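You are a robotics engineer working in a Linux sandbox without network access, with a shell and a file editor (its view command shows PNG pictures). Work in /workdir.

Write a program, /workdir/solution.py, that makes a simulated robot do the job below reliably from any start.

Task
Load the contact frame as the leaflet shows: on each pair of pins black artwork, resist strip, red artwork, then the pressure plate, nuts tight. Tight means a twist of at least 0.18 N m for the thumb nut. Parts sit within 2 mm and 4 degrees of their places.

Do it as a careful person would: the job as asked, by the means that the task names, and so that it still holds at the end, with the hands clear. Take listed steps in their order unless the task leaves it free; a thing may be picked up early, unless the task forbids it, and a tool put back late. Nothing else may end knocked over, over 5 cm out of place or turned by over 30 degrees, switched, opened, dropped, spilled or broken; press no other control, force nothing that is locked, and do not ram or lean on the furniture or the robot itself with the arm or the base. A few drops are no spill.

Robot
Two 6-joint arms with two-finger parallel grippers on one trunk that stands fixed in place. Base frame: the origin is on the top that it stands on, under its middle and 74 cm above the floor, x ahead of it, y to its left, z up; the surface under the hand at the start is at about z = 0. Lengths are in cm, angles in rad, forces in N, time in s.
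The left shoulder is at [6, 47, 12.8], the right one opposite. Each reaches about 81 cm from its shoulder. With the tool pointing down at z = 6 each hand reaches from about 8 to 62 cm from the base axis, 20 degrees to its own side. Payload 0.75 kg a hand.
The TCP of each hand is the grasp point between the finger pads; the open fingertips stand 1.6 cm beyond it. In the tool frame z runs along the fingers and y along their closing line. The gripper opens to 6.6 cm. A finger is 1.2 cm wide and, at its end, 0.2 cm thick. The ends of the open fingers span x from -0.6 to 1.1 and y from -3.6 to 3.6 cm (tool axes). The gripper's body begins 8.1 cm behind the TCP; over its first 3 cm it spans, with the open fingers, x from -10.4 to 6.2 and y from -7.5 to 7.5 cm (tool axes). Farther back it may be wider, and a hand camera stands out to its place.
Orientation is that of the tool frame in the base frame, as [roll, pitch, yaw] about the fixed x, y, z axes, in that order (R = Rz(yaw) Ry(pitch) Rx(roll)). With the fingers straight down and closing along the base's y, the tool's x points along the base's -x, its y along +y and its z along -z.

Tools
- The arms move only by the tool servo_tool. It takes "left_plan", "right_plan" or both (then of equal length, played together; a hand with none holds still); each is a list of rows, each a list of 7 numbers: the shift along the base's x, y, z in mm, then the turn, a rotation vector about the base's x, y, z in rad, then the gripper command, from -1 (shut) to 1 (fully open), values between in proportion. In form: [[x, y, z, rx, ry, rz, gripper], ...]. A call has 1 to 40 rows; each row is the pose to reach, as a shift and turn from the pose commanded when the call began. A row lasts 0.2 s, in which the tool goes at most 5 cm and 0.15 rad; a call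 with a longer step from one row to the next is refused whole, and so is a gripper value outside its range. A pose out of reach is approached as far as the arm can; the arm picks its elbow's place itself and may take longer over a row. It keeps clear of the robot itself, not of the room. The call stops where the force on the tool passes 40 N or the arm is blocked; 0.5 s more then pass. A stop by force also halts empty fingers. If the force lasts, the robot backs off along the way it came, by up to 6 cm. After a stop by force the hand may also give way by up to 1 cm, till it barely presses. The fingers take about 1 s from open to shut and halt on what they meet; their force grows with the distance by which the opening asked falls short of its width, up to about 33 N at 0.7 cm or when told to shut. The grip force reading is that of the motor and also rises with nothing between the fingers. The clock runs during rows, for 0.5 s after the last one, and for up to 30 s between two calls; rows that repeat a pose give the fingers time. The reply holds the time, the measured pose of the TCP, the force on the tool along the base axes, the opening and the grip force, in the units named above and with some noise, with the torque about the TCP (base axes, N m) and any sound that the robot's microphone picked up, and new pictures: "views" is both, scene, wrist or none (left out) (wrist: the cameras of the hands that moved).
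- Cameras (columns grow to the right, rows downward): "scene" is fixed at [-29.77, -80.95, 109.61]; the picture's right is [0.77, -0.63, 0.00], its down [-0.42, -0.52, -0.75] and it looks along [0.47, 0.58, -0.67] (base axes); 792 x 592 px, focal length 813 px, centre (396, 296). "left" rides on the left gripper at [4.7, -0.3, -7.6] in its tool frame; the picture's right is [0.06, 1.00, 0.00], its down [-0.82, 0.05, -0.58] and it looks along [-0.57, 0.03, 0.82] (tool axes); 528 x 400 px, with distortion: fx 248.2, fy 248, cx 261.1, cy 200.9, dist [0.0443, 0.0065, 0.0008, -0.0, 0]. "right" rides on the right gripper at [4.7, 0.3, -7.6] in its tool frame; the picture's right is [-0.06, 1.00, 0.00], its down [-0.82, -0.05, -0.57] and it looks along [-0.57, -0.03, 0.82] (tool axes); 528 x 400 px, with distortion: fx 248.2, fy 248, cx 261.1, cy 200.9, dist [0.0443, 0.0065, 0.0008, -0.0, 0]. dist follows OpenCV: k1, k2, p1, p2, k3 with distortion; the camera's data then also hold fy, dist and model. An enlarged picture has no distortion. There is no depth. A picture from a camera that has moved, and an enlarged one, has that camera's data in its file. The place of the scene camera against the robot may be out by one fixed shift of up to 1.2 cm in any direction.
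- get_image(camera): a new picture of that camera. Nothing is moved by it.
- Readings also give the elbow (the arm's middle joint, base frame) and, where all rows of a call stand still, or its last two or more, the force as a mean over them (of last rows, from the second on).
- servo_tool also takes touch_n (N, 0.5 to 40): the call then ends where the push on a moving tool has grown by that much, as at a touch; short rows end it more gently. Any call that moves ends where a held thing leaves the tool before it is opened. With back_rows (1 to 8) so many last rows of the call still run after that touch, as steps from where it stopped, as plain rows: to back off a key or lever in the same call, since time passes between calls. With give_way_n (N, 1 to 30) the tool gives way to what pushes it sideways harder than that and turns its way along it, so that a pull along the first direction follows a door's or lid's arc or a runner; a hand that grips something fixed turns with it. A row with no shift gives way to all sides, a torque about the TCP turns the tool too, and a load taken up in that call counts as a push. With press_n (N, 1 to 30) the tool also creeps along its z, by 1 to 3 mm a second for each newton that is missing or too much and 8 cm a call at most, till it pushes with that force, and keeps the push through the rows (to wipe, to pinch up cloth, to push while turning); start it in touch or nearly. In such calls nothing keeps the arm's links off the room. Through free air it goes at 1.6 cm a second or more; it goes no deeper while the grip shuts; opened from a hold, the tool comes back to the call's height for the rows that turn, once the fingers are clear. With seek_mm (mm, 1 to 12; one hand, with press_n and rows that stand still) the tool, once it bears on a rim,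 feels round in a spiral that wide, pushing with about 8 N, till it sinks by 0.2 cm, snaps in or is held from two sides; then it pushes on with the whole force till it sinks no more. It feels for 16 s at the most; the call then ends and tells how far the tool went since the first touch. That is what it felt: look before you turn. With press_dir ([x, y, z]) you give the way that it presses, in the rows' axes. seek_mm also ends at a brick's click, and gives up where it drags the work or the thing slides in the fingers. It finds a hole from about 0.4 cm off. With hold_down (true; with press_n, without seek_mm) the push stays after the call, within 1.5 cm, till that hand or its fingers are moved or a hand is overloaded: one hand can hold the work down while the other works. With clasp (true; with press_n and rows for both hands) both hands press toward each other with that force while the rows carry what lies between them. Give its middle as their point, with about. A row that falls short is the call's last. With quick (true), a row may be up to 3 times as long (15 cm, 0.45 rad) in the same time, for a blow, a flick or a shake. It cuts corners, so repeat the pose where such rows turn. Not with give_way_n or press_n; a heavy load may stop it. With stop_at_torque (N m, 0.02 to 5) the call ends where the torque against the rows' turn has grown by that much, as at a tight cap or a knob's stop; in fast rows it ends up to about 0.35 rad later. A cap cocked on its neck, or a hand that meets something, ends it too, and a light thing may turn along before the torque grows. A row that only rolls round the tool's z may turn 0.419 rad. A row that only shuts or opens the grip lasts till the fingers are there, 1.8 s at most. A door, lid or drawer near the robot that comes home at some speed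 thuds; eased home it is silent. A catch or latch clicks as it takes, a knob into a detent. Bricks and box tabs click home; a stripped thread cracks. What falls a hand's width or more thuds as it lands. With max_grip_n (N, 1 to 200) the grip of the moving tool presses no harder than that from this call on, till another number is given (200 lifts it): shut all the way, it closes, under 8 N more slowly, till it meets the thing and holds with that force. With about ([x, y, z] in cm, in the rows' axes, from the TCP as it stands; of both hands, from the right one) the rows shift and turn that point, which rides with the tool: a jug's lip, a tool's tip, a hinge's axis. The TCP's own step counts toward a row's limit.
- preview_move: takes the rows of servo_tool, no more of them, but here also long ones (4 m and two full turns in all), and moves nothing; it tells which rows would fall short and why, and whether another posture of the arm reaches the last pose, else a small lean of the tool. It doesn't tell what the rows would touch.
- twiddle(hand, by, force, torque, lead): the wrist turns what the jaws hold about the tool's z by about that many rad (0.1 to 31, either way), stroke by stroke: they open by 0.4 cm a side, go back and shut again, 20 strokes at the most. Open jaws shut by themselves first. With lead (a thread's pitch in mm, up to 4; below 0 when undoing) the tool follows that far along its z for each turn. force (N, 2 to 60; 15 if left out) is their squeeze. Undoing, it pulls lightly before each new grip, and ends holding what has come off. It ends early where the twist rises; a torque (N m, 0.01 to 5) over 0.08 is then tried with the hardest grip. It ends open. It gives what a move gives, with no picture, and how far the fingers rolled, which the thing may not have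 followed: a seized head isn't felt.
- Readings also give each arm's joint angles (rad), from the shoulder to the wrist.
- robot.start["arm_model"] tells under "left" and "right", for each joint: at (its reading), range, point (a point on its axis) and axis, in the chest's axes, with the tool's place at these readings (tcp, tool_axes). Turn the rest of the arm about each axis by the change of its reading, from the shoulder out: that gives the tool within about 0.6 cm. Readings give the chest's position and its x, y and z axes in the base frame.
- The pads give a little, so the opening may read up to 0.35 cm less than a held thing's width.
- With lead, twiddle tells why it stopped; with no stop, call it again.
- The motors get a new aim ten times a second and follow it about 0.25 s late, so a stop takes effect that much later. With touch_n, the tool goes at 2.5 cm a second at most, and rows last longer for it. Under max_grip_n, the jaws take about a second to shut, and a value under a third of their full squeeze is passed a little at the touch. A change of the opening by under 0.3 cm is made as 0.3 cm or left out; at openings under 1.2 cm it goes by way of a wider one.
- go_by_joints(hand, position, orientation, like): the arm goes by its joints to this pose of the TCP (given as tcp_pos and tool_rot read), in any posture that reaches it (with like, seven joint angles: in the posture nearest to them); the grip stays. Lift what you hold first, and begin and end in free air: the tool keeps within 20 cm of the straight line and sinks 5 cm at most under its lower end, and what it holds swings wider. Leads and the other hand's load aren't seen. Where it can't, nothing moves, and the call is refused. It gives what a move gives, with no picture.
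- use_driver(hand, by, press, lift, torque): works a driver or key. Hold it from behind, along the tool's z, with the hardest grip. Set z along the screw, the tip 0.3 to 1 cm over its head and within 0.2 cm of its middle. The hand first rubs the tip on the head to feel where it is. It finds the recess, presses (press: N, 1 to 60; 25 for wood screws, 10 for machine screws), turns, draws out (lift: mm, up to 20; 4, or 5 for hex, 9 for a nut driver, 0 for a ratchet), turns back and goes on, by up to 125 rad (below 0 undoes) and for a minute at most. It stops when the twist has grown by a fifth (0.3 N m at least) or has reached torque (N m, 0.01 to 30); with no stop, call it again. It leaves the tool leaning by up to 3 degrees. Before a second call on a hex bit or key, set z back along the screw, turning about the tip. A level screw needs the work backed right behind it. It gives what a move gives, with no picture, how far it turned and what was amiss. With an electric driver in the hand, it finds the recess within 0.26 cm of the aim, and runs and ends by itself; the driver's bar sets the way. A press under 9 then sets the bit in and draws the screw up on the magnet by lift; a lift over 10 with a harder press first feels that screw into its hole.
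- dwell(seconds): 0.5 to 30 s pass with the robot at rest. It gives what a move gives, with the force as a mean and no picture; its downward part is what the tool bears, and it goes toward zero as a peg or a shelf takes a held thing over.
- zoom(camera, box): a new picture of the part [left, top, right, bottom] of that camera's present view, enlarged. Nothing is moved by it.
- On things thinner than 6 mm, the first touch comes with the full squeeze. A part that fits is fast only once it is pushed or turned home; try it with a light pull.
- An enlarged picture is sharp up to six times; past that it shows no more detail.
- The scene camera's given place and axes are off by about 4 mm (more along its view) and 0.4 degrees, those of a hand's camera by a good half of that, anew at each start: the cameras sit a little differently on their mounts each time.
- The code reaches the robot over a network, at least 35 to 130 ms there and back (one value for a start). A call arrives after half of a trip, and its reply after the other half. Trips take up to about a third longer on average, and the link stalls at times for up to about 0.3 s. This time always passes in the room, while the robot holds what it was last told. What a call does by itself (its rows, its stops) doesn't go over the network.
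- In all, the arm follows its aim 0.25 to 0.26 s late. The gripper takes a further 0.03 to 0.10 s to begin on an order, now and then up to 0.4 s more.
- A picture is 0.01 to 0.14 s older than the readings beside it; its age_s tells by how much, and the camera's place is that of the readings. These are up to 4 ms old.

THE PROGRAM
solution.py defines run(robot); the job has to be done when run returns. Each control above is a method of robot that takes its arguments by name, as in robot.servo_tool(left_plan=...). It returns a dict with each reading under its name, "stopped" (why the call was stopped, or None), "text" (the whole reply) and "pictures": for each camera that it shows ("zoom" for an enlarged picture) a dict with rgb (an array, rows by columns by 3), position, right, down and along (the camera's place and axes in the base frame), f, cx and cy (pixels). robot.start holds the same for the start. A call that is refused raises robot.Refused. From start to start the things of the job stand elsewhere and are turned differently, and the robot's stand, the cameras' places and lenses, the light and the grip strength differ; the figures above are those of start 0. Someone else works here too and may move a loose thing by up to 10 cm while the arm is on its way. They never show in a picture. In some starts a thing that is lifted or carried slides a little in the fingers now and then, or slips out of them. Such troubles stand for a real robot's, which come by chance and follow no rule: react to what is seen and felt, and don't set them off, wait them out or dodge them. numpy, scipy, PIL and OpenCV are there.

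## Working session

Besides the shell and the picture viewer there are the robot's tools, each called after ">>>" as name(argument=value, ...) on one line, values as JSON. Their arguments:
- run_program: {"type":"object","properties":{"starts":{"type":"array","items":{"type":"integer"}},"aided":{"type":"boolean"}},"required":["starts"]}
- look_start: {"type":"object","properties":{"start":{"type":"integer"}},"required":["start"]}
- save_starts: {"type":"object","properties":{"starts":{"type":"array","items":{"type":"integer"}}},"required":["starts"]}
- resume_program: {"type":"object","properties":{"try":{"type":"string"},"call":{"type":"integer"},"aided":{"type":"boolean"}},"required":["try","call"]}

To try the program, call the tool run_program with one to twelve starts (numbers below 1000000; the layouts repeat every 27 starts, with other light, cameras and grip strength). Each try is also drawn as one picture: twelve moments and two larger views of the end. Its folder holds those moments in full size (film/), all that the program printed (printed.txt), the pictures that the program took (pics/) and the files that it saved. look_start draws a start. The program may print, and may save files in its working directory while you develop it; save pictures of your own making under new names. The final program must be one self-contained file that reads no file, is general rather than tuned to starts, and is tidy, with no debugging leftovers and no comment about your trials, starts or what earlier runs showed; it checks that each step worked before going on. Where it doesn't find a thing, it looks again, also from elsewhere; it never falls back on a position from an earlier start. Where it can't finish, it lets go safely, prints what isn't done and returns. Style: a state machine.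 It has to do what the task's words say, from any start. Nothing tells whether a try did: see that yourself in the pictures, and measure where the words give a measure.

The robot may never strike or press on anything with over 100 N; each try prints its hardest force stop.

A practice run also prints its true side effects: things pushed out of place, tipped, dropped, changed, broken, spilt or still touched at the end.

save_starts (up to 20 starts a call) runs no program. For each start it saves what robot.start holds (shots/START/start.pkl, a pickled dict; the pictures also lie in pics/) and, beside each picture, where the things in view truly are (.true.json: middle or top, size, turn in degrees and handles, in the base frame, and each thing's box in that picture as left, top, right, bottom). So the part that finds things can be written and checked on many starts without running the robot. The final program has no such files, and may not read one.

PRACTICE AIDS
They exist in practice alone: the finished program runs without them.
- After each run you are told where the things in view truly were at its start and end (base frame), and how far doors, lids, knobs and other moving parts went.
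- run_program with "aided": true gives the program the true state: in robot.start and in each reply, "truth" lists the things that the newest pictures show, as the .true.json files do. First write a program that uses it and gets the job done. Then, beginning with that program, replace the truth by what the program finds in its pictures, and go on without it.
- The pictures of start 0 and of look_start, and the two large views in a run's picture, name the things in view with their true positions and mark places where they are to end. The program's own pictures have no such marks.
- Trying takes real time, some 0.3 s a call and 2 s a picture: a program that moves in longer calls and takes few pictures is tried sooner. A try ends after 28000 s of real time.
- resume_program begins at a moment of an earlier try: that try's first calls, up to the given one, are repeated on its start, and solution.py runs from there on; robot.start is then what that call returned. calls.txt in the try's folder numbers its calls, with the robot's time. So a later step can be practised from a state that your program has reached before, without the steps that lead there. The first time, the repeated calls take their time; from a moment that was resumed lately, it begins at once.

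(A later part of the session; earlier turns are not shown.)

```bash
cd /workdir; cat runs/091_start1006/printed.txt; ls runs/091_start1006/pics/*.png | wc -l; ls runs/091_start1006/pics | grep png | awk -F_ '$1>=470 && $1<=640' | tr '\n' ' '; cat m.py
```

```text
CHECK: the pressure plate is not in its place
PICK: the thumb nut is not seen at [18.8 -0.6  0. ]
SCREW: the left hand is held off [29.7  8.   6.1]
The contact frame is loaded and its nuts are tight.
282
470_left.png 475_left.png 478_left.png 486_left.png 492_left.png 495_left.png 502_left.png 507_left.png 512_left.png 515_left.png 525_left.png 530_left.png 533_left.png 542_left.png 549_left.png 554_left.png 558_left.png 562_left.png 567_left.png 572_left.png 575_left.png 583_left.png 587_left.png 590_left.png 598_left.png 605_left.png 610_left.png 611_zoom.png 614_left.png 615_zoom.png 622_left.png 626_left.png 627_zoom.png 630_left.png 631_zoom.png #!/usr/bin/env python3
# usage: m.py run_glob pattern [cols] [scale] [slice]
import sys,os; from dv import *
d=sorted(glob.glob('runs/'+sys.argv[1]))[-1]; fs=sorted(sum([glob.glob(d+'/'+p) for p in sys.argv[2].split(',')],[]))
if len(sys.argv)>5: fs=eval('fs['+sys.argv[5]+']')
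if os.path.exists('v/a.png'): os.remove('v/a.png')
mont(fs,int(sys.argv[3]) if len(sys.argv)>3 else 3,scale=float(sys.argv[4]) if len(sys.argv)>4 else 1,labels=[os.path.basename(f)[:-4] for f in fs]); print(d,len(fs))
```

```bash
cd /workdir; python3 m.py '091_start1006' 'pics/54?_left.png,pics/55?_left.png,pics/56?_left.png,pics/57?_left.png,pics/58?_left.png,pics/59?_left.png' 4 0.8
```

```text
runs/091_start1006 12
```

View /workdir/v/a.png

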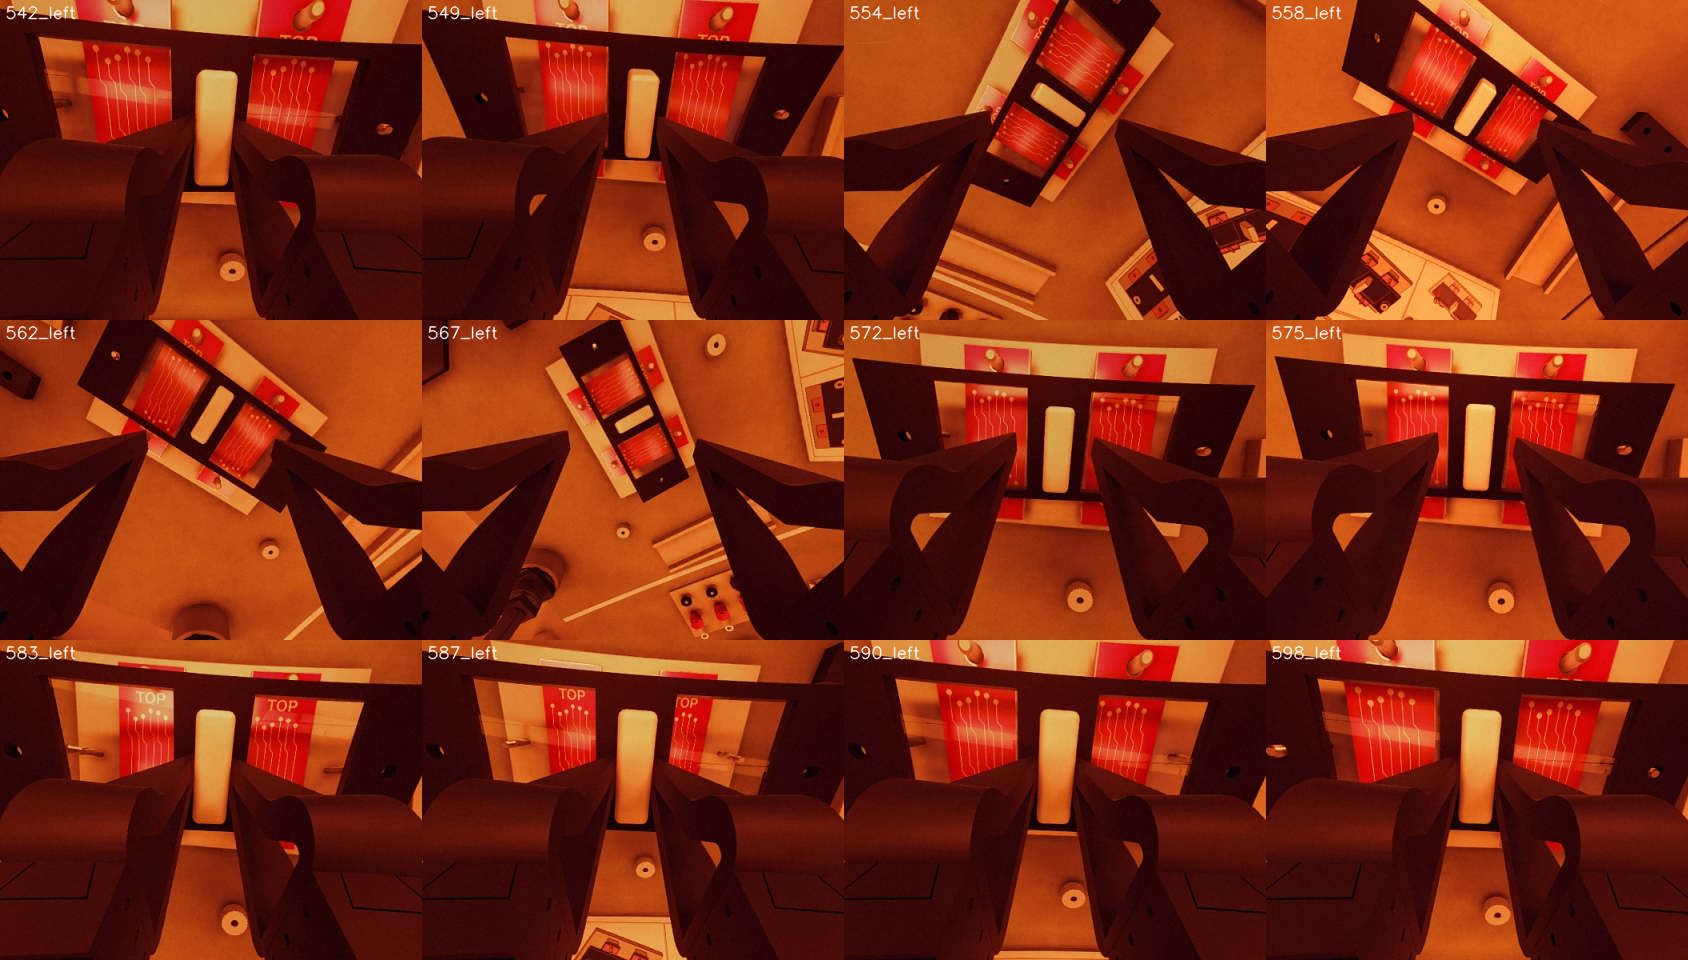

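>>> run_program(starts=[1012,1013,1014,1015,1016,1017,1018,1019,1020,1021,1022,1023])

```text
start 1012: the program ran to its end; ended at 1114 s after 907 calls; force stops 0; side effects: none; picture: runs/092_start1012/film.png
truly, at the start (base frame, cm): register pin middle [21.2, 49.2, 2.1], turned 101.0 degrees; register pin middle [22.0, 45.3, 2.1], turned 101.0 degrees; register pin middle [22.7, 41.4, 2.1], turned 101.0 degrees; register pin middle [23.5, 37.4, 2.1], turned 101.0 degrees; bottom artwork middle [31.4, 43.4, 1.6], turned 3.0 degrees; resist strip middle [47.3, 44.2, 1.5], turned 3.0 degrees; top artwork middle [39.3, 43.8, 1.6], turned 3.0 degrees; bottom artwork middle [37.2, -2.2, 1.6], turned 4.0 degrees; resist strip middle [29.3, -2.7, 1.5], turned 4.0 degrees; top artwork middle [45.2, -1.6, 1.6], turned 4.0 degrees; pressure plate middle [46.6, 19.5, 1.7], turned -82.0 degrees; thumb nut middle [9.8, 10.0, 0.8], turned 17.0 degrees; thumb nut middle [26.7, -13.5, 0.8], turned -138.0 degrees; leaflet middle [59.9, -51.0, 13.3], turned -90.0 degrees; spacer sleeve middle [42.5, -33.0, 1.6], turned 90.0 degrees; spacer sleeve middle [36.5, -33.0, 1.6], turned 90.0 degrees
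truly, at the end (base frame, cm): register pin middle [25.4, 14.0, 2.9], turned 34.0 degrees; register pin middle [36.6, 14.0, 2.9], turned 56.0 degrees; register pin middle [25.4, 24.0, 2.9], turned 130.0 degrees; register pin middle [36.6, 24.0, 2.9], turned 126.0 degrees; bottom artwork middle [31.0, 23.9, 2.5], turned 90.0 degrees; resist strip middle [31.0, 23.9, 2.8], turned 90.0 degrees; top artwork middle [31.1, 23.9, 3.0], turned 90.0 degrees; bottom artwork middle [31.0, 13.9, 2.6], turned -90.0 degrees; resist strip middle [31.1, 13.9, 2.8], turned -90.0 degrees; top artwork middle [31.1, 13.9, 3.0], turned 90.0 degrees; pressure plate middle [31.0, 18.9, 4.9], turned 90.0 degrees; thumb nut middle [31.0, 9.0, 4.8], turned -5.0 degrees; thumb nut middle [31.0, 29.0, 4.8], turned -15.0 degrees; artwork rest middle [39.3, 43.8, 0.7], turned -87.0 degrees; register pin holder middle [22.3, 43.1, 0.7], turned -79.0 degrees; spacer sleeve middle [30.5, -33.0, 1.6], turned 90.0 degrees
The contact frame is loaded and its nuts are tight.

start 1013: the program ran to its end; ended at 1239 s after 1019 calls; force stops 0; side effects: none; picture: runs/092_start1013/film.png
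truly, at the start (base frame, cm): register pin middle [19.3, 42.5, 2.1], turned 61.0 degrees; register pin middle [17.4, 39.0, 2.1], turned 61.0 degrees; register pin middle [15.4, 35.5, 2.1], turned 61.0 degrees; register pin middle [13.5, 32.0, 2.1], turned 61.0 degrees; bottom artwork middle [31.8, 40.9, 1.6], turned 3.0 degrees; resist strip middle [47.8, 41.9, 1.5], turned 3.0 degrees; top artwork middle [39.8, 41.4, 1.6], turned 3.0 degrees; bottom artwork middle [36.3, -3.6, 1.6], turned 3.0 degrees; resist strip middle [28.3, -4.1, 1.5], turned 3.0 degrees; top artwork middle [44.3, -3.2, 1.6], turned 3.0 degrees; pressure plate middle [46.2, 19.6, 1.7], turned -89.0 degrees; thumb nut middle [6.5, 10.9, 0.8], turned 31.0 degrees; thumb nut middle [25.4, -14.4, 0.8], turned 97.0 degrees; artwork rest middle [36.3, -3.6, 0.7], turned -87.0 degrees; contact frame base middle [31.0, 19.0, 2.7], turned -90.0 degrees; thick washer middle [30.5, -22.0, 1.8], turned 90.0 degrees
truly, at the end (base frame, cm): register pin middle [36.6, 14.0, 2.9], turned 34.0 degrees; register pin middle [25.4, 14.0, 2.9], turned 34.0 degrees; register pin middle [25.4, 24.0, 2.9], turned 57.0 degrees; register pin middle [36.6, 24.0, 2.9], turned 98.0 degrees; bottom artwork middle [31.0, 24.0, 2.5], turned -90.0 degrees; resist strip middle [31.0, 24.0, 2.8], turned 90.0 degrees; top artwork middle [31.1, 24.0, 3.0], turned -90.0 degrees; resist strip middle [31.0, 13.9, 2.8], turned -90.0 degrees; top artwork middle [31.0, 14.0, 3.0], turned -90.0 degrees; pressure plate middle [31.0, 19.0, 4.9], turned 90.0 degrees; thumb nut middle [31.0, 29.0, 4.8], turned -103.0 degrees; thumb nut middle [31.0, 9.0, 4.8], turned 38.0 degrees; artwork rest middle [39.8, 41.4, 0.7], turned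 -87.0 degrees; spacer sleeve middle [30.5, -33.0, 1.6], turned 90.0 degrees; spacer sleeve middle [36.5, -33.0, 1.6], turned 90.0 degrees; register pin holder middle [16.4, 37.3, 0.7], turned -118.0 degrees
The contact frame is loaded and its nuts are tight.

start 1014: the program ran to its end; ended at 1124 s after 912 calls; force stops 0; side effects: none; picture: runs/092_start1014/film.png
truly, at the start (base frame, cm): register pin middle [19.9, 49.7, 2.1], turned 107.0 degrees; register pin middle [21.1, 45.9, 2.1], turned 107.0 degrees; register pin middle [22.2, 42.0, 2.1], turned 107.0 degrees; register pin middle [23.4, 38.2, 2.1], turned 107.0 degrees; bottom artwork middle [33.5, 41.9, 1.6], turned 0.0 degrees; resist strip middle [49.5, 41.9, 1.5], turned 0.0 degrees; top artwork middle [41.5, 41.9, 1.6], turned 0.0 degrees; bottom artwork middle [32.9, -4.3, 1.6], turned -14.0 degrees; resist strip middle [25.1, -2.4, 1.5], turned -14.0 degrees; top artwork middle [40.7, -6.2, 1.6], turned -14.0 degrees; pressure plate middle [46.6, 16.0, 1.7], turned -89.0 degrees; thumb nut middle [13.3, 33.2, 0.8], turned 27.0 degrees; thumb nut middle [22.1, -15.1, 0.8], turned -92.0 degrees; leaflet middle [59.9, -51.0, 13.3], turned -90.0 degrees; spacer sleeve middle [42.5, -33.0, 1.6], turned 90.0 degrees; spacer sleeve middle [36.5, -33.0, 1.6], turned 90.0 degrees
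truly, at the end (base frame, cm): register pin middle [25.4, 14.0, 2.9], turned 34.0 degrees; register pin middle [36.6, 14.0, 2.9], turned 40.0 degrees; register pin middle [25.4, 24.0, 2.9], turned 79.0 degrees; register pin middle [36.6, 24.0, 2.9], turned 146.0 degrees; bottom artwork middle [31.0, 24.1, 2.5], turned -90.0 degrees; resist strip middle [31.0, 24.1, 2.8], turned 90.0 degrees; top artwork middle [31.0, 24.0, 3.0], turned 90.0 degrees; resist strip middle [31.0, 14.1, 2.8], turned 90.0 degrees; top artwork middle [31.1, 14.1, 3.0], turned -90.0 degrees; pressure plate middle [31.0, 19.0, 4.9], turned 90.0 degrees; thumb nut middle [31.0, 29.0, 4.8], turned -32.0 degrees; thumb nut middle [31.0, 9.0, 4.8], turned 178.0 degrees; artwork rest middle [41.5, 41.9, 0.7], turned -90.0 degrees; register pin holder middle [21.7, 43.6, 0.7], turned -72.0 degrees; spacer sleeve middle [30.5, -33.0, 1.6], turned 90.0 degrees; spacer sleeve middle [36.5, -33.0, 1.6], turned 90.0 degrees
The contact frame is loaded and its nuts are tight.

start 1015: the program ran to its end; ended at 1143 s after 966 calls; force stops 0; side effects: none; picture: runs/092_start1015/film.png
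truly, at the start (base frame, cm): register pin middle [18.7, 42.7, 2.1], turned 81.0 degrees; register pin middle [18.0, 38.7, 2.1], turned 81.0 degrees; register pin middle [17.4, 34.8, 2.1], turned 81.0 degrees; register pin middle [16.8, 30.8, 2.1], turned 81.0 degrees; bottom artwork middle [33.0, 44.2, 1.6], turned -6.0 degrees; resist strip middle [48.9, 42.4, 1.5], turned -6.0 degrees; top artwork middle [40.9, 43.3, 1.6], turned -6.0 degrees; bottom artwork middle [41.3, -7.0, 1.6], turned -1.0 degrees; resist strip middle [33.3, -6.8, 1.5], turned -1.0 degrees; top artwork middle [49.3, -7.1, 1.6], turned -1.0 degrees; pressure plate middle [48.0, 21.1, 1.7], turned -90.0 degrees; thumb nut middle [24.4, 1.1, 0.8], turned 32.0 degrees; thumb nut middle [16.5, -12.2, 0.8], turned 104.0 degrees; leaflet middle [59.9, -51.0, 13.3], turned -90.0 degrees; spacer sleeve middle [42.5, -33.0, 1.6], turned 90.0 degrees; spacer sleeve middle [36.5, -33.0, 1.6], turned 90.0 degrees
truly, at the end (base frame, cm): register pin middle [25.4, 14.0, 2.9], turned 44.0 degrees; register pin middle [36.6, 14.0, 2.9], turned 79.0 degrees; register pin middle [25.4, 24.0, 2.9], turned 93.0 degrees; register pin middle [36.6, 24.0, 2.9], turned 139.0 degrees; bottom artwork middle [30.9, 24.1, 2.5], turned -90.0 degrees; resist strip middle [31.0, 24.1, 2.8], turned -90.0 degrees; top artwork middle [30.9, 24.0, 3.0], turned 90.0 degrees; bottom artwork middle [31.0, 14.0, 2.6], turned -90.0 degrees; resist strip middle [31.1, 13.9, 2.8], turned -90.0 degrees; top artwork middle [31.0, 13.9, 3.0], turned -90.0 degrees; pressure plate middle [31.0, 19.0, 4.9], turned 90.0 degrees; thumb nut middle [31.0, 9.0, 4.8], turned 40.0 degrees; thumb nut middle [31.0, 29.0, 4.8], turned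 -41.0 degrees; artwork rest middle [40.9, 43.3, 0.7], turned -96.0 degrees; spacer sleeve middle [30.5, -33.0, 1.6], turned 90.0 degrees; spacer sleeve middle [36.5, -33.0, 1.6], turned 90.0 degrees
The contact frame is loaded and its nuts are tight.

start 1016: the program ran to its end; ended at 1167 s after 909 calls; force stops 0; side effects: none; picture: runs/092_start1016/film.png
truly, at the start (base frame, cm): register pin middle [24.2, 49.0, 2.1], turned 77.0 degrees; register pin middle [23.3, 45.1, 2.1], turned 77.0 degrees; register pin middle [22.4, 41.2, 2.1], turned 77.0 degrees; register pin middle [21.6, 37.3, 2.1], turned 77.0 degrees; bottom artwork middle [31.5, 44.2, 1.6], turned 2.0 degrees; resist strip middle [47.5, 44.7, 1.5], turned 2.0 degrees; top artwork middle [39.5, 44.4, 1.6], turned 2.0 degrees; bottom artwork middle [36.7, -4.7, 1.6], turned -8.0 degrees; resist strip middle [28.8, -3.5, 1.5], turned -8.0 degrees; top artwork middle [44.6, -5.8, 1.6], turned -8.0 degrees; pressure plate middle [45.2, 16.8, 1.7], turned -91.0 degrees; thumb nut middle [19.2, -12.4, 0.8], turned 170.0 degrees; thumb nut middle [25.2, -15.5, 0.8], turned 158.0 degrees; leaflet middle [59.9, -51.0, 13.3], turned -90.0 degrees; spacer sleeve middle [42.5, -33.0, 1.6], turned 90.0 degrees; spacer sleeve middle [36.5, -33.0, 1.6], turned 90.0 degrees
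truly, at the end (base frame, cm): register pin middle [36.6, 24.0, 2.9], turned 34.0 degrees; register pin middle [36.6, 14.0, 2.9], turned 34.0 degrees; register pin middle [25.4, 14.0, 2.9], turned 34.0 degrees; register pin middle [25.4, 24.0, 2.9], turned 56.0 degrees; bottom artwork middle [31.0, 24.1, 2.5], turned 90.0 degrees; resist strip middle [31.0, 24.0, 2.8], turned 90.0 degrees; top artwork middle [30.9, 24.1, 3.0], turned 90.0 degrees; bottom artwork middle [31.0, 14.0, 2.6], turned -90.0 degrees; resist strip middle [31.0, 14.0, 2.8], turned -90.0 degrees; top artwork middle [30.9, 14.0, 3.0], turned -90.0 degrees; pressure plate middle [31.0, 19.1, 4.9], turned 90.0 degrees; thumb nut middle [31.0, 9.0, 4.8], turned 143.0 degrees; thumb nut middle [31.0, 29.0, 4.8], turned -47.0 degrees; register pin holder middle [22.7, 43.1, 0.7], turned -102.0 degrees; artwork rest middle [39.5, 44.4, 0.7], turned -88.0 degrees; spacer sleeve middle [30.5, -33.0, 1.6], turned 90.0 degrees
The contact frame is loaded and its nuts are tight.

start 1017: the program ran to its end; ended at 1097 s after 952 calls; force stops 0; side effects: none; picture: runs/092_start1017/film.png
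truly, at the start (base frame, cm): register pin middle [15.9, 38.4, 2.1], turned 98.0 degrees; register pin middle [16.5, 34.4, 2.1], turned 98.0 degrees; register pin middle [17.0, 30.5, 2.1], turned 98.0 degrees; register pin middle [17.6, 26.5, 2.1], turned 98.0 degrees; bottom artwork middle [32.5, 45.4, 1.6], turned -11.0 degrees; resist strip middle [48.2, 42.4, 1.5], turned -11.0 degrees; top artwork middle [40.3, 43.9, 1.6], turned -11.0 degrees; bottom artwork middle [34.4, -3.1, 1.6], turned -3.0 degrees; resist strip middle [26.5, -2.6, 1.5], turned -3.0 degrees; top artwork middle [42.4, -3.5, 1.6], turned -3.0 degrees; pressure plate middle [45.9, 19.4, 1.7], turned -86.0 degrees; thumb nut middle [10.2, 11.0, 0.8], turned -78.0 degrees; thumb nut middle [16.2, 8.3, 0.8], turned -15.0 degrees; leaflet middle [59.9, -51.0, 13.3], turned -90.0 degrees; spacer sleeve middle [42.5, -33.0, 1.6], turned 90.0 degrees; spacer sleeve middle [36.5, -33.0, 1.6], turned 90.0 degrees
truly, at the end (base frame, cm): register pin middle [25.4, 14.0, 2.9], turned 79.0 degrees; register pin middle [36.6, 14.0, 2.9], turned 139.0 degrees; register pin middle [25.4, 24.0, 2.9], turned 140.0 degrees; register pin middle [36.6, 24.0, 2.9], turned 169.0 degrees; bottom artwork middle [31.0, 24.0, 2.5], turned -90.0 degrees; resist strip middle [31.0, 24.0, 2.8], turned -90.0 degrees; top artwork middle [31.0, 23.9, 3.0], turned -90.0 degrees; bottom artwork middle [31.0, 14.0, 2.6], turned -90.0 degrees; resist strip middle [31.0, 14.0, 2.8], turned -90.0 degrees; top artwork middle [31.1, 13.9, 3.0], turned -90.0 degrees; pressure plate middle [31.0, 19.0, 4.9], turned 90.0 degrees; thumb nut middle [31.0, 29.0, 4.8], turned 150.0 degrees; thumb nut middle [31.0, 9.0, 4.8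], turned 9.0 degrees; artwork rest middle [40.3, 43.9, 0.7], turned -101.0 degrees; spacer sleeve middle [30.5, -33.0, 1.6], turned 90.0 degrees; spacer sleeve middle [36.5, -33.0, 1.6], turned 90.0 degrees
The contact frame is loaded and its nuts are tight.

start 1018: the program ran to its end; ended at 1226 s after 966 calls; force stops 0; side effects: none; picture: runs/092_start1018/film.png
truly, at the start (base frame, cm): register pin middle [23.3, 50.8, 2.1], turned 77.0 degrees; register pin middle [22.4, 46.9, 2.1], turned 77.0 degrees; register pin middle [21.6, 43.0, 2.1], turned 77.0 degrees; register pin middle [20.7, 39.1, 2.1], turned 77.0 degrees; bottom artwork middle [33.6, 43.7, 1.6], turned -7.0 degrees; resist strip middle [49.4, 41.7, 1.5], turned -7.0 degrees; top artwork middle [41.5, 42.7, 1.6], turned -7.0 degrees; bottom artwork middle [41.7, -2.7, 1.6], turned 5.0 degrees; resist strip middle [33.7, -3.4, 1.5], turned 5.0 degrees; top artwork middle [49.6, -2.0, 1.6], turned 5.0 degrees; pressure plate middle [46.6, 18.9, 1.7], turned -98.0 degrees; thumb nut middle [12.4, 13.1, 0.8], turned -115.0 degrees; thumb nut middle [46.1, -14.2, 0.8], turned -153.0 degrees; leaflet middle [59.9, -51.0, 13.3], turned -90.0 degrees; spacer sleeve middle [42.5, -33.0, 1.6], turned 90.0 degrees; spacer sleeve middle [36.5, -33.0, 1.6], turned 90.0 degrees
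truly, at the end (base frame, cm): register pin middle [36.6, 24.0, 2.9], turned 33.0 degrees; register pin middle [36.6, 14.0, 2.9], turned 34.0 degrees; register pin middle [25.4, 14.0, 2.9], turned 34.0 degrees; register pin middle [25.4, 24.0, 2.9], turned 56.0 degrees; bottom artwork middle [31.0, 23.9, 2.5], turned -90.0 degrees; resist strip middle [31.0, 23.9, 2.8], turned -90.0 degrees; top artwork middle [31.0, 24.0, 3.0], turned -90.0 degrees; bottom artwork middle [31.0, 14.1, 2.6], turned -90.0 degrees; resist strip middle [31.1, 14.1, 2.8], turned -90.0 degrees; top artwork middle [31.0, 14.0, 3.0], turned -90.0 degrees; pressure plate middle [30.9, 19.0, 4.9], turned 90.0 degrees; thumb nut middle [31.0, 9.0, 4.8], turned -155.0 degrees; thumb nut middle [31.0, 29.0, 4.8], turned -171.0 degrees; register pin holder middle [22.0, 44.7, 0.7], turned -103.0 degrees; artwork rest middle [41.5, 42.7, 0.7], turned -97.0 degrees; spacer sleeve middle [30.5, -33.0, 1.6], turned 90.0 degrees
PICK: the pressure plate is not seen at [48.1 18.1  0. ]
The contact frame is loaded and its nuts are tight.

start 1019: the program ran to its end; ended at 1235 s after 927 calls; force stops 0; side effects: none; picture: runs/092_start1019/film.png
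truly, at the start (base frame, cm): register pin middle [25.8, 48.1, 2.1], turned 90.0 degrees; register pin middle [25.8, 44.1, 2.1], turned 90.0 degrees; register pin middle [25.8, 40.1, 2.1], turned 90.0 degrees; register pin middle [25.8, 36.1, 2.1], turned 90.0 degrees; bottom artwork middle [33.0, 46.0, 1.6], turned -3.0 degrees; resist strip middle [49.0, 45.2, 1.5], turned -3.0 degrees; top artwork middle [41.0, 45.6, 1.6], turned -3.0 degrees; bottom artwork middle [39.9, -3.7, 1.6], turned 5.0 degrees; resist strip middle [31.9, -4.3, 1.5], turned 5.0 degrees; top artwork middle [47.9, -3.0, 1.6], turned 5.0 degrees; pressure plate middle [47.5, 21.5, 1.7], turned -90.0 degrees; thumb nut middle [50.3, -13.7, 0.8], turned -163.0 degrees; thumb nut middle [8.2, 9.1, 0.8], turned -83.0 degrees; leaflet middle [59.9, -51.0, 13.3], turned -90.0 degrees; spacer sleeve middle [42.5, -33.0, 1.6], turned 90.0 degrees; spacer sleeve middle [36.5, -33.0, 1.6], turned 90.0 degrees
truly, at the end (base frame, cm): register pin middle [25.4, 14.0, 2.9], turned 33.0 degrees; register pin middle [36.6, 14.0, 2.9], turned 56.0 degrees; register pin middle [25.4, 24.0, 2.9], turned 56.0 degrees; register pin middle [36.6, 24.0, 2.9], turned 79.0 degrees; bottom artwork middle [31.0, 23.9, 2.5], turned 90.0 degrees; resist strip middle [31.0, 23.9, 2.8], turned 90.0 degrees; top artwork middle [31.0, 23.9, 3.0], turned -90.0 degrees; bottom artwork middle [31.0, 14.0, 2.6], turned -90.0 degrees; resist strip middle [31.0, 14.0, 2.8], turned -90.0 degrees; top artwork middle [30.9, 14.0, 3.0], turned -90.0 degrees; pressure plate middle [30.9, 19.0, 4.9], turned 90.0 degrees; thumb nut middle [31.0, 29.0, 4.8], turned 118.0 degrees; thumb nut middle [31.0, 9.0, 4.8], turned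 173.0 degrees; register pin holder middle [25.7, 42.0, 0.7], turned -89.0 degrees; artwork rest middle [41.0, 45.6, 0.7], turned -93.0 degrees; spacer sleeve middle [30.5, -33.0, 1.6], turned 90.0 degrees
The contact frame is loaded and its nuts are tight.

start 1020: the program ran to its end; ended at 1192 s after 989 calls; force stops 0; side effects: none; picture: runs/092_start1020/film.png
truly, at the start (base frame, cm): register pin middle [19.8, 36.4, 2.1], turned 84.0 degrees; register pin middle [19.4, 32.4, 2.1], turned 84.0 degrees; register pin middle [19.0, 28.4, 2.1], turned 84.0 degrees; register pin middle [18.6, 24.4, 2.1], turned 84.0 degrees; bottom artwork middle [31.8, 45.4, 1.6], turned 0.0 degrees; resist strip middle [47.8, 45.5, 1.5], turned 0.0 degrees; top artwork middle [39.8, 45.5, 1.6], turned 0.0 degrees; bottom artwork middle [40.1, -5.9, 1.6], turned -2.0 degrees; resist strip middle [32.1, -5.6, 1.5], turned -2.0 degrees; top artwork middle [48.1, -6.2, 1.6], turned -2.0 degrees; pressure plate middle [46.6, 17.3, 1.7], turned -99.0 degrees; thumb nut middle [25.3, -11.3, 0.8], turned 10.0 degrees; thumb nut middle [10.4, -1.7, 0.8], turned 143.0 degrees; leaflet middle [59.9, -51.0, 13.3], turned -90.0 degrees; spacer sleeve middle [42.5, -33.0, 1.6], turned 90.0 degrees; spacer sleeve middle [36.5, -33.0, 1.6], turned 90.0 degrees
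truly, at the end (base frame, cm): register pin middle [25.4, 14.0, 2.9], turned 56.0 degrees; register pin middle [36.6, 14.0, 2.9], turned 126.0 degrees; register pin middle [25.4, 24.0, 2.9], turned 135.0 degrees; register pin middle [36.6, 24.0, 2.9], turned 148.0 degrees; bottom artwork middle [31.0, 23.9, 2.5], turned -90.0 degrees; resist strip middle [31.1, 23.9, 2.8], turned -90.0 degrees; top artwork middle [31.0, 23.9, 3.0], turned 90.0 degrees; bottom artwork middle [31.0, 14.0, 2.6], turned -90.0 degrees; resist strip middle [31.0, 14.0, 2.8], turned -90.0 degrees; top artwork middle [31.0, 14.0, 3.0], turned -90.0 degrees; pressure plate middle [31.0, 19.0, 4.9], turned 90.0 degrees; thumb nut middle [31.0, 9.0, 4.8], turned 37.0 degrees; thumb nut middle [31.0, 29.0, 4.8], turned 24.0 degrees; artwork rest middle [39.8, 45.5, 0.7], turned -90.0 degrees; spacer sleeve middle [30.5, -33.0, 1.6], turned 90.0 degrees; spacer sleeve middle [36.5, -33.0, 1.6], turned 90.0 degrees
PICK: the thumb nut is not seen at [ 24.4 -13.3   0. ]
The contact frame is loaded and its nuts are tight.

start 1021: the program ran to its end; ended at 1967 s after 1329 calls; force stops 0; side effects: none; picture: runs/092_start1021/film.png
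truly, at the start (base frame, cm): register pin middle [17.9, 41.0, 2.1], turned 70.0 degrees; register pin middle [16.6, 37.2, 2.1], turned 70.0 degrees; register pin middle [15.2, 33.5, 2.1], turned 70.0 degrees; register pin middle [13.8, 29.7, 2.1], turned 70.0 degrees; bottom artwork middle [32.8, 41.6, 1.6], turned 13.0 degrees; resist strip middle [48.4, 45.1, 1.5], turned 13.0 degrees; top artwork middle [40.6, 43.4, 1.6], turned 13.0 degrees; bottom artwork middle [47.9, -6.1, 1.6], turned 16.0 degrees; resist strip middle [40.3, -8.3, 1.5], turned 16.0 degrees; top artwork middle [55.6, -3.9, 1.6], turned 16.0 degrees; pressure plate middle [47.3, 22.0, 1.7], turned -85.0 degrees; thumb nut middle [21.7, -11.6, 0.8], turned 108.0 degrees; thumb nut middle [16.5, 23.8, 0.8], turned 128.0 degrees; leaflet middle [59.9, -51.0, 13.3], turned -90.0 degrees; spacer sleeve middle [42.5, -33.0, 1.6], turned 90.0 degrees; spacer sleeve middle [36.5, -33.0, 1.6], turned 90.0 degrees
truly, at the end (base frame, cm): register pin middle [25.4, 14.0, 2.9], turned 43.0 degrees; register pin middle [36.6, 14.0, 2.9], turned 79.0 degrees; register pin middle [25.4, 23.9, 2.9], turned 79.0 degrees; register pin middle [36.6, 24.0, 2.9], turned 92.0 degrees; bottom artwork middle [31.0, 23.9, 2.5], turned -90.0 degrees; resist strip middle [31.0, 24.0, 2.8], turned 90.0 degrees; top artwork middle [31.0, 23.9, 3.0], turned -90.0 degrees; resist strip middle [31.0, 13.9, 2.8], turned -90.0 degrees; top artwork middle [30.9, 13.9, 3.0], turned -90.0 degrees; pressure plate middle [31.0, 18.9, 4.9], turned 90.0 degrees; thumb nut middle [31.0, 29.0, 4.8], turned -77.0 degrees; thumb nut middle [31.0, 9.0, 4.8], turned 130.0 degrees; artwork rest middle [40.6, 43.4, 0.7], turned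 -77.0 degrees; spacer sleeve middle [30.5, -33.0, 1.6], turned 90.0 degrees; spacer sleeve middle [36.5, -33.0, 1.6], turned 90.0 degrees; register pin holder middle [15.9, 35.5, 0.7], turned -110.0 degrees
PICK: the left hand is held off [54.3  2.2  1.9]
PICK: the red artwork is not seen at [56.2 -3.7  1.4]
PICK: the right hand is held off [57.7 -9.8  1.9]
The contact frame is loaded and its nuts are tight.

start 1022: the program ran to its end; ended at 1142 s after 955 calls; force stops 0; side effects: none; picture: runs/092_start1022/film.png
truly, at the start (base frame, cm): register pin middle [19.0, 35.2, 2.1], turned 81.0 degrees; register pin middle [18.3, 31.2, 2.1], turned 81.0 degrees; register pin middle [17.7, 27.2, 2.1], turned 81.0 degrees; register pin middle [17.1, 23.3, 2.1], turned 81.0 degrees; bottom artwork middle [34.2, 46.5, 1.6], turned 1.0 degrees; resist strip middle [50.2, 46.7, 1.5], turned 1.0 degrees; top artwork middle [42.2, 46.6, 1.6], turned 1.0 degrees; bottom artwork middle [34.7, -3.7, 1.6], turned -5.0 degrees; resist strip middle [26.7, -3.0, 1.5], turned -5.0 degrees; top artwork middle [42.7, -4.5, 1.6], turned -5.0 degrees; pressure plate middle [47.6, 21.4, 1.7], turned -91.0 degrees; thumb nut middle [20.0, -12.0, 0.8], turned 93.0 degrees; thumb nut middle [49.8, -5.2, 0.8], turned -8.0 degrees; leaflet middle [59.9, -51.0, 13.3], turned -90.0 degrees; spacer sleeve middle [42.5, -33.0, 1.6], turned 90.0 degrees; spacer sleeve middle [36.5, -33.0, 1.6], turned 90.0 degrees
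truly, at the end (base frame, cm): register pin middle [25.4, 14.0, 2.9], turned 124.0 degrees; register pin middle [36.6, 14.0, 2.9], turned 137.0 degrees; register pin middle [25.4, 24.0, 2.9], turned 143.0 degrees; register pin middle [36.6, 24.0, 2.9], turned 124.0 degrees; bottom artwork middle [31.1, 24.0, 2.5], turned 90.0 degrees; resist strip middle [31.1, 24.0, 2.8], turned 90.0 degrees; top artwork middle [31.1, 23.9, 3.0], turned -90.0 degrees; resist strip middle [31.0, 14.0, 2.8], turned -90.0 degrees; top artwork middle [31.0, 14.0, 3.0], turned -90.0 degrees; pressure plate middle [31.0, 18.9, 4.9], turned 90.0 degrees; thumb nut middle [31.0, 29.0, 4.8], turned -57.0 degrees; thumb nut middle [31.0, 9.0, 4.8], turned 14.0 degrees; artwork rest middle [42.2, 46.6, 0.7], turned -89.0 degrees; spacer sleeve middle [30.5, -33.0, 1.6], turned 90.0 degrees; spacer sleeve middle [36.5, -33.0, 1.6], turned 90.0 degrees; spacer sleeve middle [42.5, -33.0, 1.6], turned 90.0 degrees
The contact frame is loaded and its nuts are tight.

start 1023: the program ran to its end; ended at 1268 s after 974 calls; force stops 0; side effects: none; picture: runs/092_start1023/film.png
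truly, at the start (base frame, cm): register pin middle [24.4, 50.2, 2.1], turned 70.0 degrees; register pin middle [23.0, 46.4, 2.1], turned 70.0 degrees; register pin middle [21.6, 42.6, 2.1], turned 70.0 degrees; register pin middle [20.3, 38.9, 2.1], turned 70.0 degrees; bottom artwork middle [33.1, 46.1, 1.6], turned -7.0 degrees; resist strip middle [49.0, 44.1, 1.5], turned -7.0 degrees; top artwork middle [41.0, 45.1, 1.6], turned -7.0 degrees; bottom artwork middle [40.5, -4.5, 1.6], turned 0.0 degrees; resist strip middle [32.5, -4.5, 1.5], turned 0.0 degrees; top artwork middle [48.5, -4.5, 1.6], turned 0.0 degrees; pressure plate middle [45.9, 15.9, 1.7], turned -87.0 degrees; thumb nut middle [17.5, 28.2, 0.8], turned -168.0 degrees; thumb nut middle [43.1, -15.7, 0.8], turned 124.0 degrees; leaflet middle [59.9, -51.0, 13.3], turned -90.0 degrees; spacer sleeve middle [42.5, -33.0, 1.6], turned 90.0 degrees; spacer sleeve middle [36.5, -33.0, 1.6], turned 90.0 degrees
truly, at the end (base frame, cm): register pin middle [36.6, 24.0, 2.9], turned 34.0 degrees; register pin middle [25.4, 24.0, 2.9], turned 34.0 degrees; register pin middle [25.4, 14.0, 2.9], turned 34.0 degrees; register pin middle [36.6, 14.0, 2.9], turned 56.0 degrees; bottom artwork middle [31.0, 24.0, 2.5], turned -90.0 degrees; resist strip middle [31.0, 24.0, 2.8], turned -90.0 degrees; top artwork middle [31.0, 23.9, 3.0], turned -90.0 degrees; resist strip middle [30.9, 13.9, 2.8], turned -90.0 degrees; top artwork middle [30.9, 14.0, 3.0], turned -90.0 degrees; pressure plate middle [30.9, 19.1, 4.9], turned 90.0 degrees; thumb nut middle [31.0, 9.0, 4.8], turned 178.0 degrees; thumb nut middle [31.0, 29.0, 4.8], turned 95.0 degrees; register pin holder middle [22.3, 44.4, 0.7],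 turned -110.0 degrees; artwork rest middle [41.0, 45.1, 0.7], turned -97.0 degrees; spacer sleeve middle [30.5, -33.0, 1.6], turned 90.0 degrees; spacer sleeve middle [36.5, -33.0, 1.6], turned 90.0 degrees
PICK: the left hand stopped: stopped in row 1 (left hand): the held thing left the tool; the commanded pose is now the measured one
PICK: the thumb nut is not seen at [ 44.5 -15.7   0. ]
The contact frame is loaded and its nuts are tight.
```

```bash
cd /workdir; for s in 087_start157 082_start130; do n=$(grep TROUBLE runs/$s/log.txt | head -1 | awk -F'[][]' '{print $2}'); echo "== $s"; awk -F'[][]' -v n=$n '$2>=n-14 && $2<=n+32' runs/$s/log.txt | grep -v preview | cut -c1-200 | head -32; done; echo == 184; grep -A9 "PICK.*red artwork(5" runs/090_start184/log.txt | cut -c1-200
```

```text
== 087_start157
[382]    fit d078 Strip s0.84 v1.00 d14 [-0.04  0.08 -0.15] [ 0.33 -1.48 -0.28]
[382] FIND_PART t=418 left ('red artwork', (0, -5.0, 2.9)) 
[382] PICK t=418 left ('red artwork', (0, -5.0, 2.9)) red artwork(56.7,-3.9,1.40|-75)
[383]    first_allowed left n3 k0 cost5.2 tips[55.3  1.1  0.7] head101 lean30
[387]    fit d079 Strip s0.91 v0.76 d19 [ 0.32  0.08 -0.09] [-3.72 -0.31  0.15]
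[390]    fit d080 Strip s0.90 v0.54 d12 [ 0.01  0.02 -0.13] [-0.47  0.6   0.09]
[390]    settle miss 0.04 0.36
[396]    settle RAISED the left hand is held off [55.   1.9  1.9]
[396]       go [-0.16 -0.19  0.54] dq[ 1.8 -8.7  0.7  7.1  4.3 -8.9] lead[ -6.2   3.2  13.5   7.4 -27.1  -0.8] q[0.68 0.88 0.95 0.31 0.83 2.44]
[396]       go [-0.15 -0.28  0.41] dq[ 4.5 -7.9  4.7  2.1 -6.   0. ] lead[ -8.8   2.4  -7.9   7.1 -16.9  -4.3] q[0.68 0.88 0.95 0.3  0.82 2.45]
[396]       go [-0.15 -0.29  0.42] dq[ 4.6 -7.4  3.2  1.8 -4.6  3.5] lead[-9.   1.8 -6.3  7.5 -7.2 -9.1] q[0.68 0.88 0.95 0.3  0.82 2.45]
[396]       go [-0.18 -0.34  0.39] dq[ 4.6 -1.8 -8.6  2.3  8.2  3.7] lead[ -9.   -3.7   5.5   6.9 -20.  -13.5] q[0.68 0.89 0.94 0.3  0.83 2.45]
[396]       go [-0.2  -0.39  0.29] dq[ 5.3 -1.9 -3.5  4.7 -0.2 -5.5] lead[ -9.7  -3.6  17.6   4.5 -22.6  -4.2] q[0.68 0.89 0.94 0.31 0.82 2.44]
[396]       go [-0.25 -0.43  0.2 ] dq[ 6.5 -2.1  0.1  5.2 -4.7 -7.1] lead[-10.9  -3.5  14.    4.1 -15.4   2.8] q[0.68 0.89 0.95 0.31 0.82 2.44]
[396] RECOVER t=434 left ('red artwork', (0, -5.0, 2.9)) red artwork(56.9,-4.1,1.40|-74)
[396] TROUBLE the left hand is held off [55.   1.9  1.9]
[398] FIND_PART t=437 left ('red artwork', (0, -5.0, 2.9)) 
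[399]    first_allowed left n2 k0 cost2.7 tips[49.5  7.8 16.9] head-60 lean-25
[403]    things red artwork(56.9,-4.1,1.40|-75)
[403] PICK t=446 left ('red artwork', (0, -5.0, 2.9)) red artwork(56.9,-4.1,1.40|-75)
[404]    first_allowed left n2 k0 cost8.3 tips[55.5  0.9  0.7] head101 lean30
[407]    fit d081 Strip s0.91 v0.78 d18 [ 0.03 -0.01 -0.12] [-3.48 -0.34  0.2 ]
[410]    fit d082 Strip s0.90 v0.54 d12 [ 0.02 -0.01 -0.13] [-0.47  0.64  0.08]
[411]    settle miss 0.14 0.32
[419]    settle miss 0.43 0.19
[419]       go [-0.12 -0.26  0.49] dq[ 3.  -5.6 -3.8  3.8  4.6  2. ] lead[ -7.6   3.5 -13.1   6.4 -15.4 -10.8] q[0.68 0.89 0.94 0.31 0.83 2.45]
[419]       go [-0.11 -0.33  0.45] dq[ 4.5 -3.1 -7.3  0.2  4.3  1.9] lead[ -9.1   1.    7.2   5.  -15.2 -10.7] q[0.68 0.89 0.94 0.3  0.83 2.45]
[419]       go [-0.13 -0.34  0.43] dq[ 4.7 -2.8 -7.2  0.5  4.4 -2.2] lead[ -9.3   0.8   7.2   5.9 -15.3  -6.5] q[0.68 0.89 0.94 0.3  0.83 2.44]
[419]       go [-0.15 -0.36  0.41] dq[ 6.1 -2.7 -7.3 -3.5  4.   1.4] lead[-10.7   0.6   7.3  10.  -14.9  -4.9] q[0.68 0.89 0.94 0.3  0.83 2.45]
[419]       go [-0.15 -0.37  0.35] dq[ 6.5 -2.9 -4.1 -4.  -0.8  3.4] lead[-11.2   0.9   4.1  14.2 -10.1 -12.2] q[0.68 0.89 0.94 0.3  0.82 2.45]
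[419]       go [-0.3  -0.3   0.19] dq[ 6.8 -2.  -3.5 -4.1  6.3  1.9] lead[-11.5  -0.    3.5  14.3  -6.4 -10.7] q[0.69 0.89 0.94 0.3  0.83 2.45]
[419]       go [-0.29 -0.31  0.21] dq[ 5.  -1.8 -3.3  4.8  6.  -2.1] lead[ -9.6  -0.3   3.3   5.4 -16.9  -6.7] q[0.68 0.89 0.94 0.31 0.83 2.44]
== 082_start130
[377]    set_fingers (6.2, None) -> 6.23 tips[28.25 23.35  2.95]
[378] CHECK t=412 left ('resist strip', (0, 5.0, 2.6999999999999997)) 
[380]    fit d078 Strip s0.89 v1.00 d14 [-0.02  0.06 -0.11] [-0.21 -0.89 -0.  ]
[380] FIND_PART t=413 left ('red artwork', (0, -5.0, 2.9)) 
[380] PICK t=413 left ('red artwork', (0, -5.0, 2.9)) red artwork(54.9,-4.2,1.40|-75)
[381]    first_allowed left n3 k0 cost5.0 tips[53.5  0.8  0.7] head101 lean30
[385]    fit d079 Strip s0.93 v0.72 d19 [ 0.43  0.24 -0.27] [-0.79  0.35  0.74]
[388]    fit d080 Strip s0.90 v0.53 d12 [ 0.09  0.02 -0.15] [-0.4   0.47  0.03]
[388]    settle miss 0.04 0.19
[391]    settle RAISED the left hand is held off [53.3  1.5  1.9]
[391]       go [-0.1  -0.34  0.67] dq[ 5.2 -7.7 -4.9 -2.5  3.1  2.7] lead[ -5.4   3.1  20.6  13.4 -27.4 -11.5] q[0.68 0.89 0.93 0.3  0.83 2.45]
[391]       go [-0.12 -0.37  0.62] dq[ 5.3 -6.6 -5.2 -0.4  2.4 -1. ] lead[ -9.7   2.1  20.9  11.3 -26.7  -7.8] q[0.68 0.89 0.93 0.3  0.83 2.44]
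[391]       go [-0.25 -0.44  0.47] dq[ 5.6 -7.   1.7  8.5 -3.5 -4.2] lead[-10.    2.4  14.    1.2 -20.9   2. ] q[0.68 0.89 0.94 0.31 0.83 2.44]
[391] RECOVER t=425 left ('red artwork', (0, -5.0, 2.9)) red artwork(55.2,-4.5,1.40|-74)
[391] TROUBLE the left hand is held off [53.3  1.5  1.9]
[393] FIND_PART t=428 left ('red artwork', (0, -5.0, 2.9)) 
[394]    first_allowed left n2 k0 cost2.7 tips[47.9  7.5 16.6] head-60 lean-25
[398]    things red artwork(55.2,-4.5,1.40|-74)
[398] PICK t=437 left ('red artwork', (0, -5.0, 2.9)) red artwork(55.2,-4.5,1.40|-74)
[399]    first_allowed left n2 k0 cost8.7 tips[53.8  0.5  0.7] head101 lean30
[401]    first_allowed right n5 k0 cost1.6 tips[53.7 -7.3 14.9] head-120 lean28
[404]    fit d081 Strip s0.92 v0.97 d24 [ 0. -0.  0.] [-0.02 -0.   -0.  ]
[405]    first_allowed right n4 k0 cost2.5 tips[53.  -4.5  9. ] head-180 lean28
[409]    fit d082 Strip s0.90 v0.80 d18 [ 0.  0. -0.] [ 0.25 -0.    0.  ]
[410]    first_allowed right n3 k0 cost1.4 tips[54.1 -6.3  9. ] head-120 lean28
[414]    fit d083 Strip s0.92 v0.93 d18 [0.01 0.02 0.09] [-0.51  0.33 -0.02]
[415]    first_allowed right n2 k0 cost2.9 tips[53.3 -5.5  9. ] head-150 lean28
[419]    fit d084 Strip s0.93 v0.86 d18 [-0.03 -0.03  0.13] [-1.39  0.05  0.1 ]
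[420]    first_allowed right n1 k0 cost3.4 tips[52.5 -6.1 14.9] head-150 lean28
[423]    fit d085 Strip s0.93 v1.00 d24 [ 0.05 -0.    0.  ] [-1.63  0.01  0.01]
== 184
[395] PICK t=409 left ('red artwork', (0, -5.0, 2.9)) red artwork(54.7,-3.7,1.40|-74)
[396]    first_allowed left n3 k0 cost4.8 tips[53.2  1.3  0.7] head102 lean30
[400]    fit d081 Strip s0.92 v0.82 d19 [-0.03 -0.03 -0.17] [-3.19 -0.43 -0.32]
[403]    fit d082 Strip s0.89 v0.52 d12 [ 0.03  0.03 -0.15] [-0.29  0.41  0.03]
[404]    settle miss 0.04 0.08
[412]    settle miss 0.43 0.18
[412]       go [-0.25 -0.18  0.3 ] dq[ 4.6 -7.9  5.5 -0.5  0.6 -2.3] lead[ -0.6   7.3  -5.1  12.6 -17.6  -1.3] q[0.68 0.88 0.96 0.3  0.82 2.44]
[412]       go [-0.22 -0.33  0.27] dq[ 5.2 -4.   0.8  3.2 -1.6  9.2] lead[ -7.9   3.5 -18.1   7.3 -12.7  -6.6] q[0.68 0.88 0.96 0.31 0.82 2.45]
[412]       go [-0.25 -0.3   0.23] dq[ 5.7 -2.9 -2.1 -0.2  4.   5.1] lead[ -8.3   2.3 -15.2   6.1 -10.4  -8.7] q[0.68 0.88 0.95 0.3  0.83 2.44]
[412]       go [-0.24 -0.34  0.2 ] dq[ 6.6 -1.2 -4.4 -2.8  3.7  8.7] lead[ -9.2   0.7   4.7  10.3 -20.7 -12.3] q[0.68 0.89 0.95 0.3  0.83 2.45]
```

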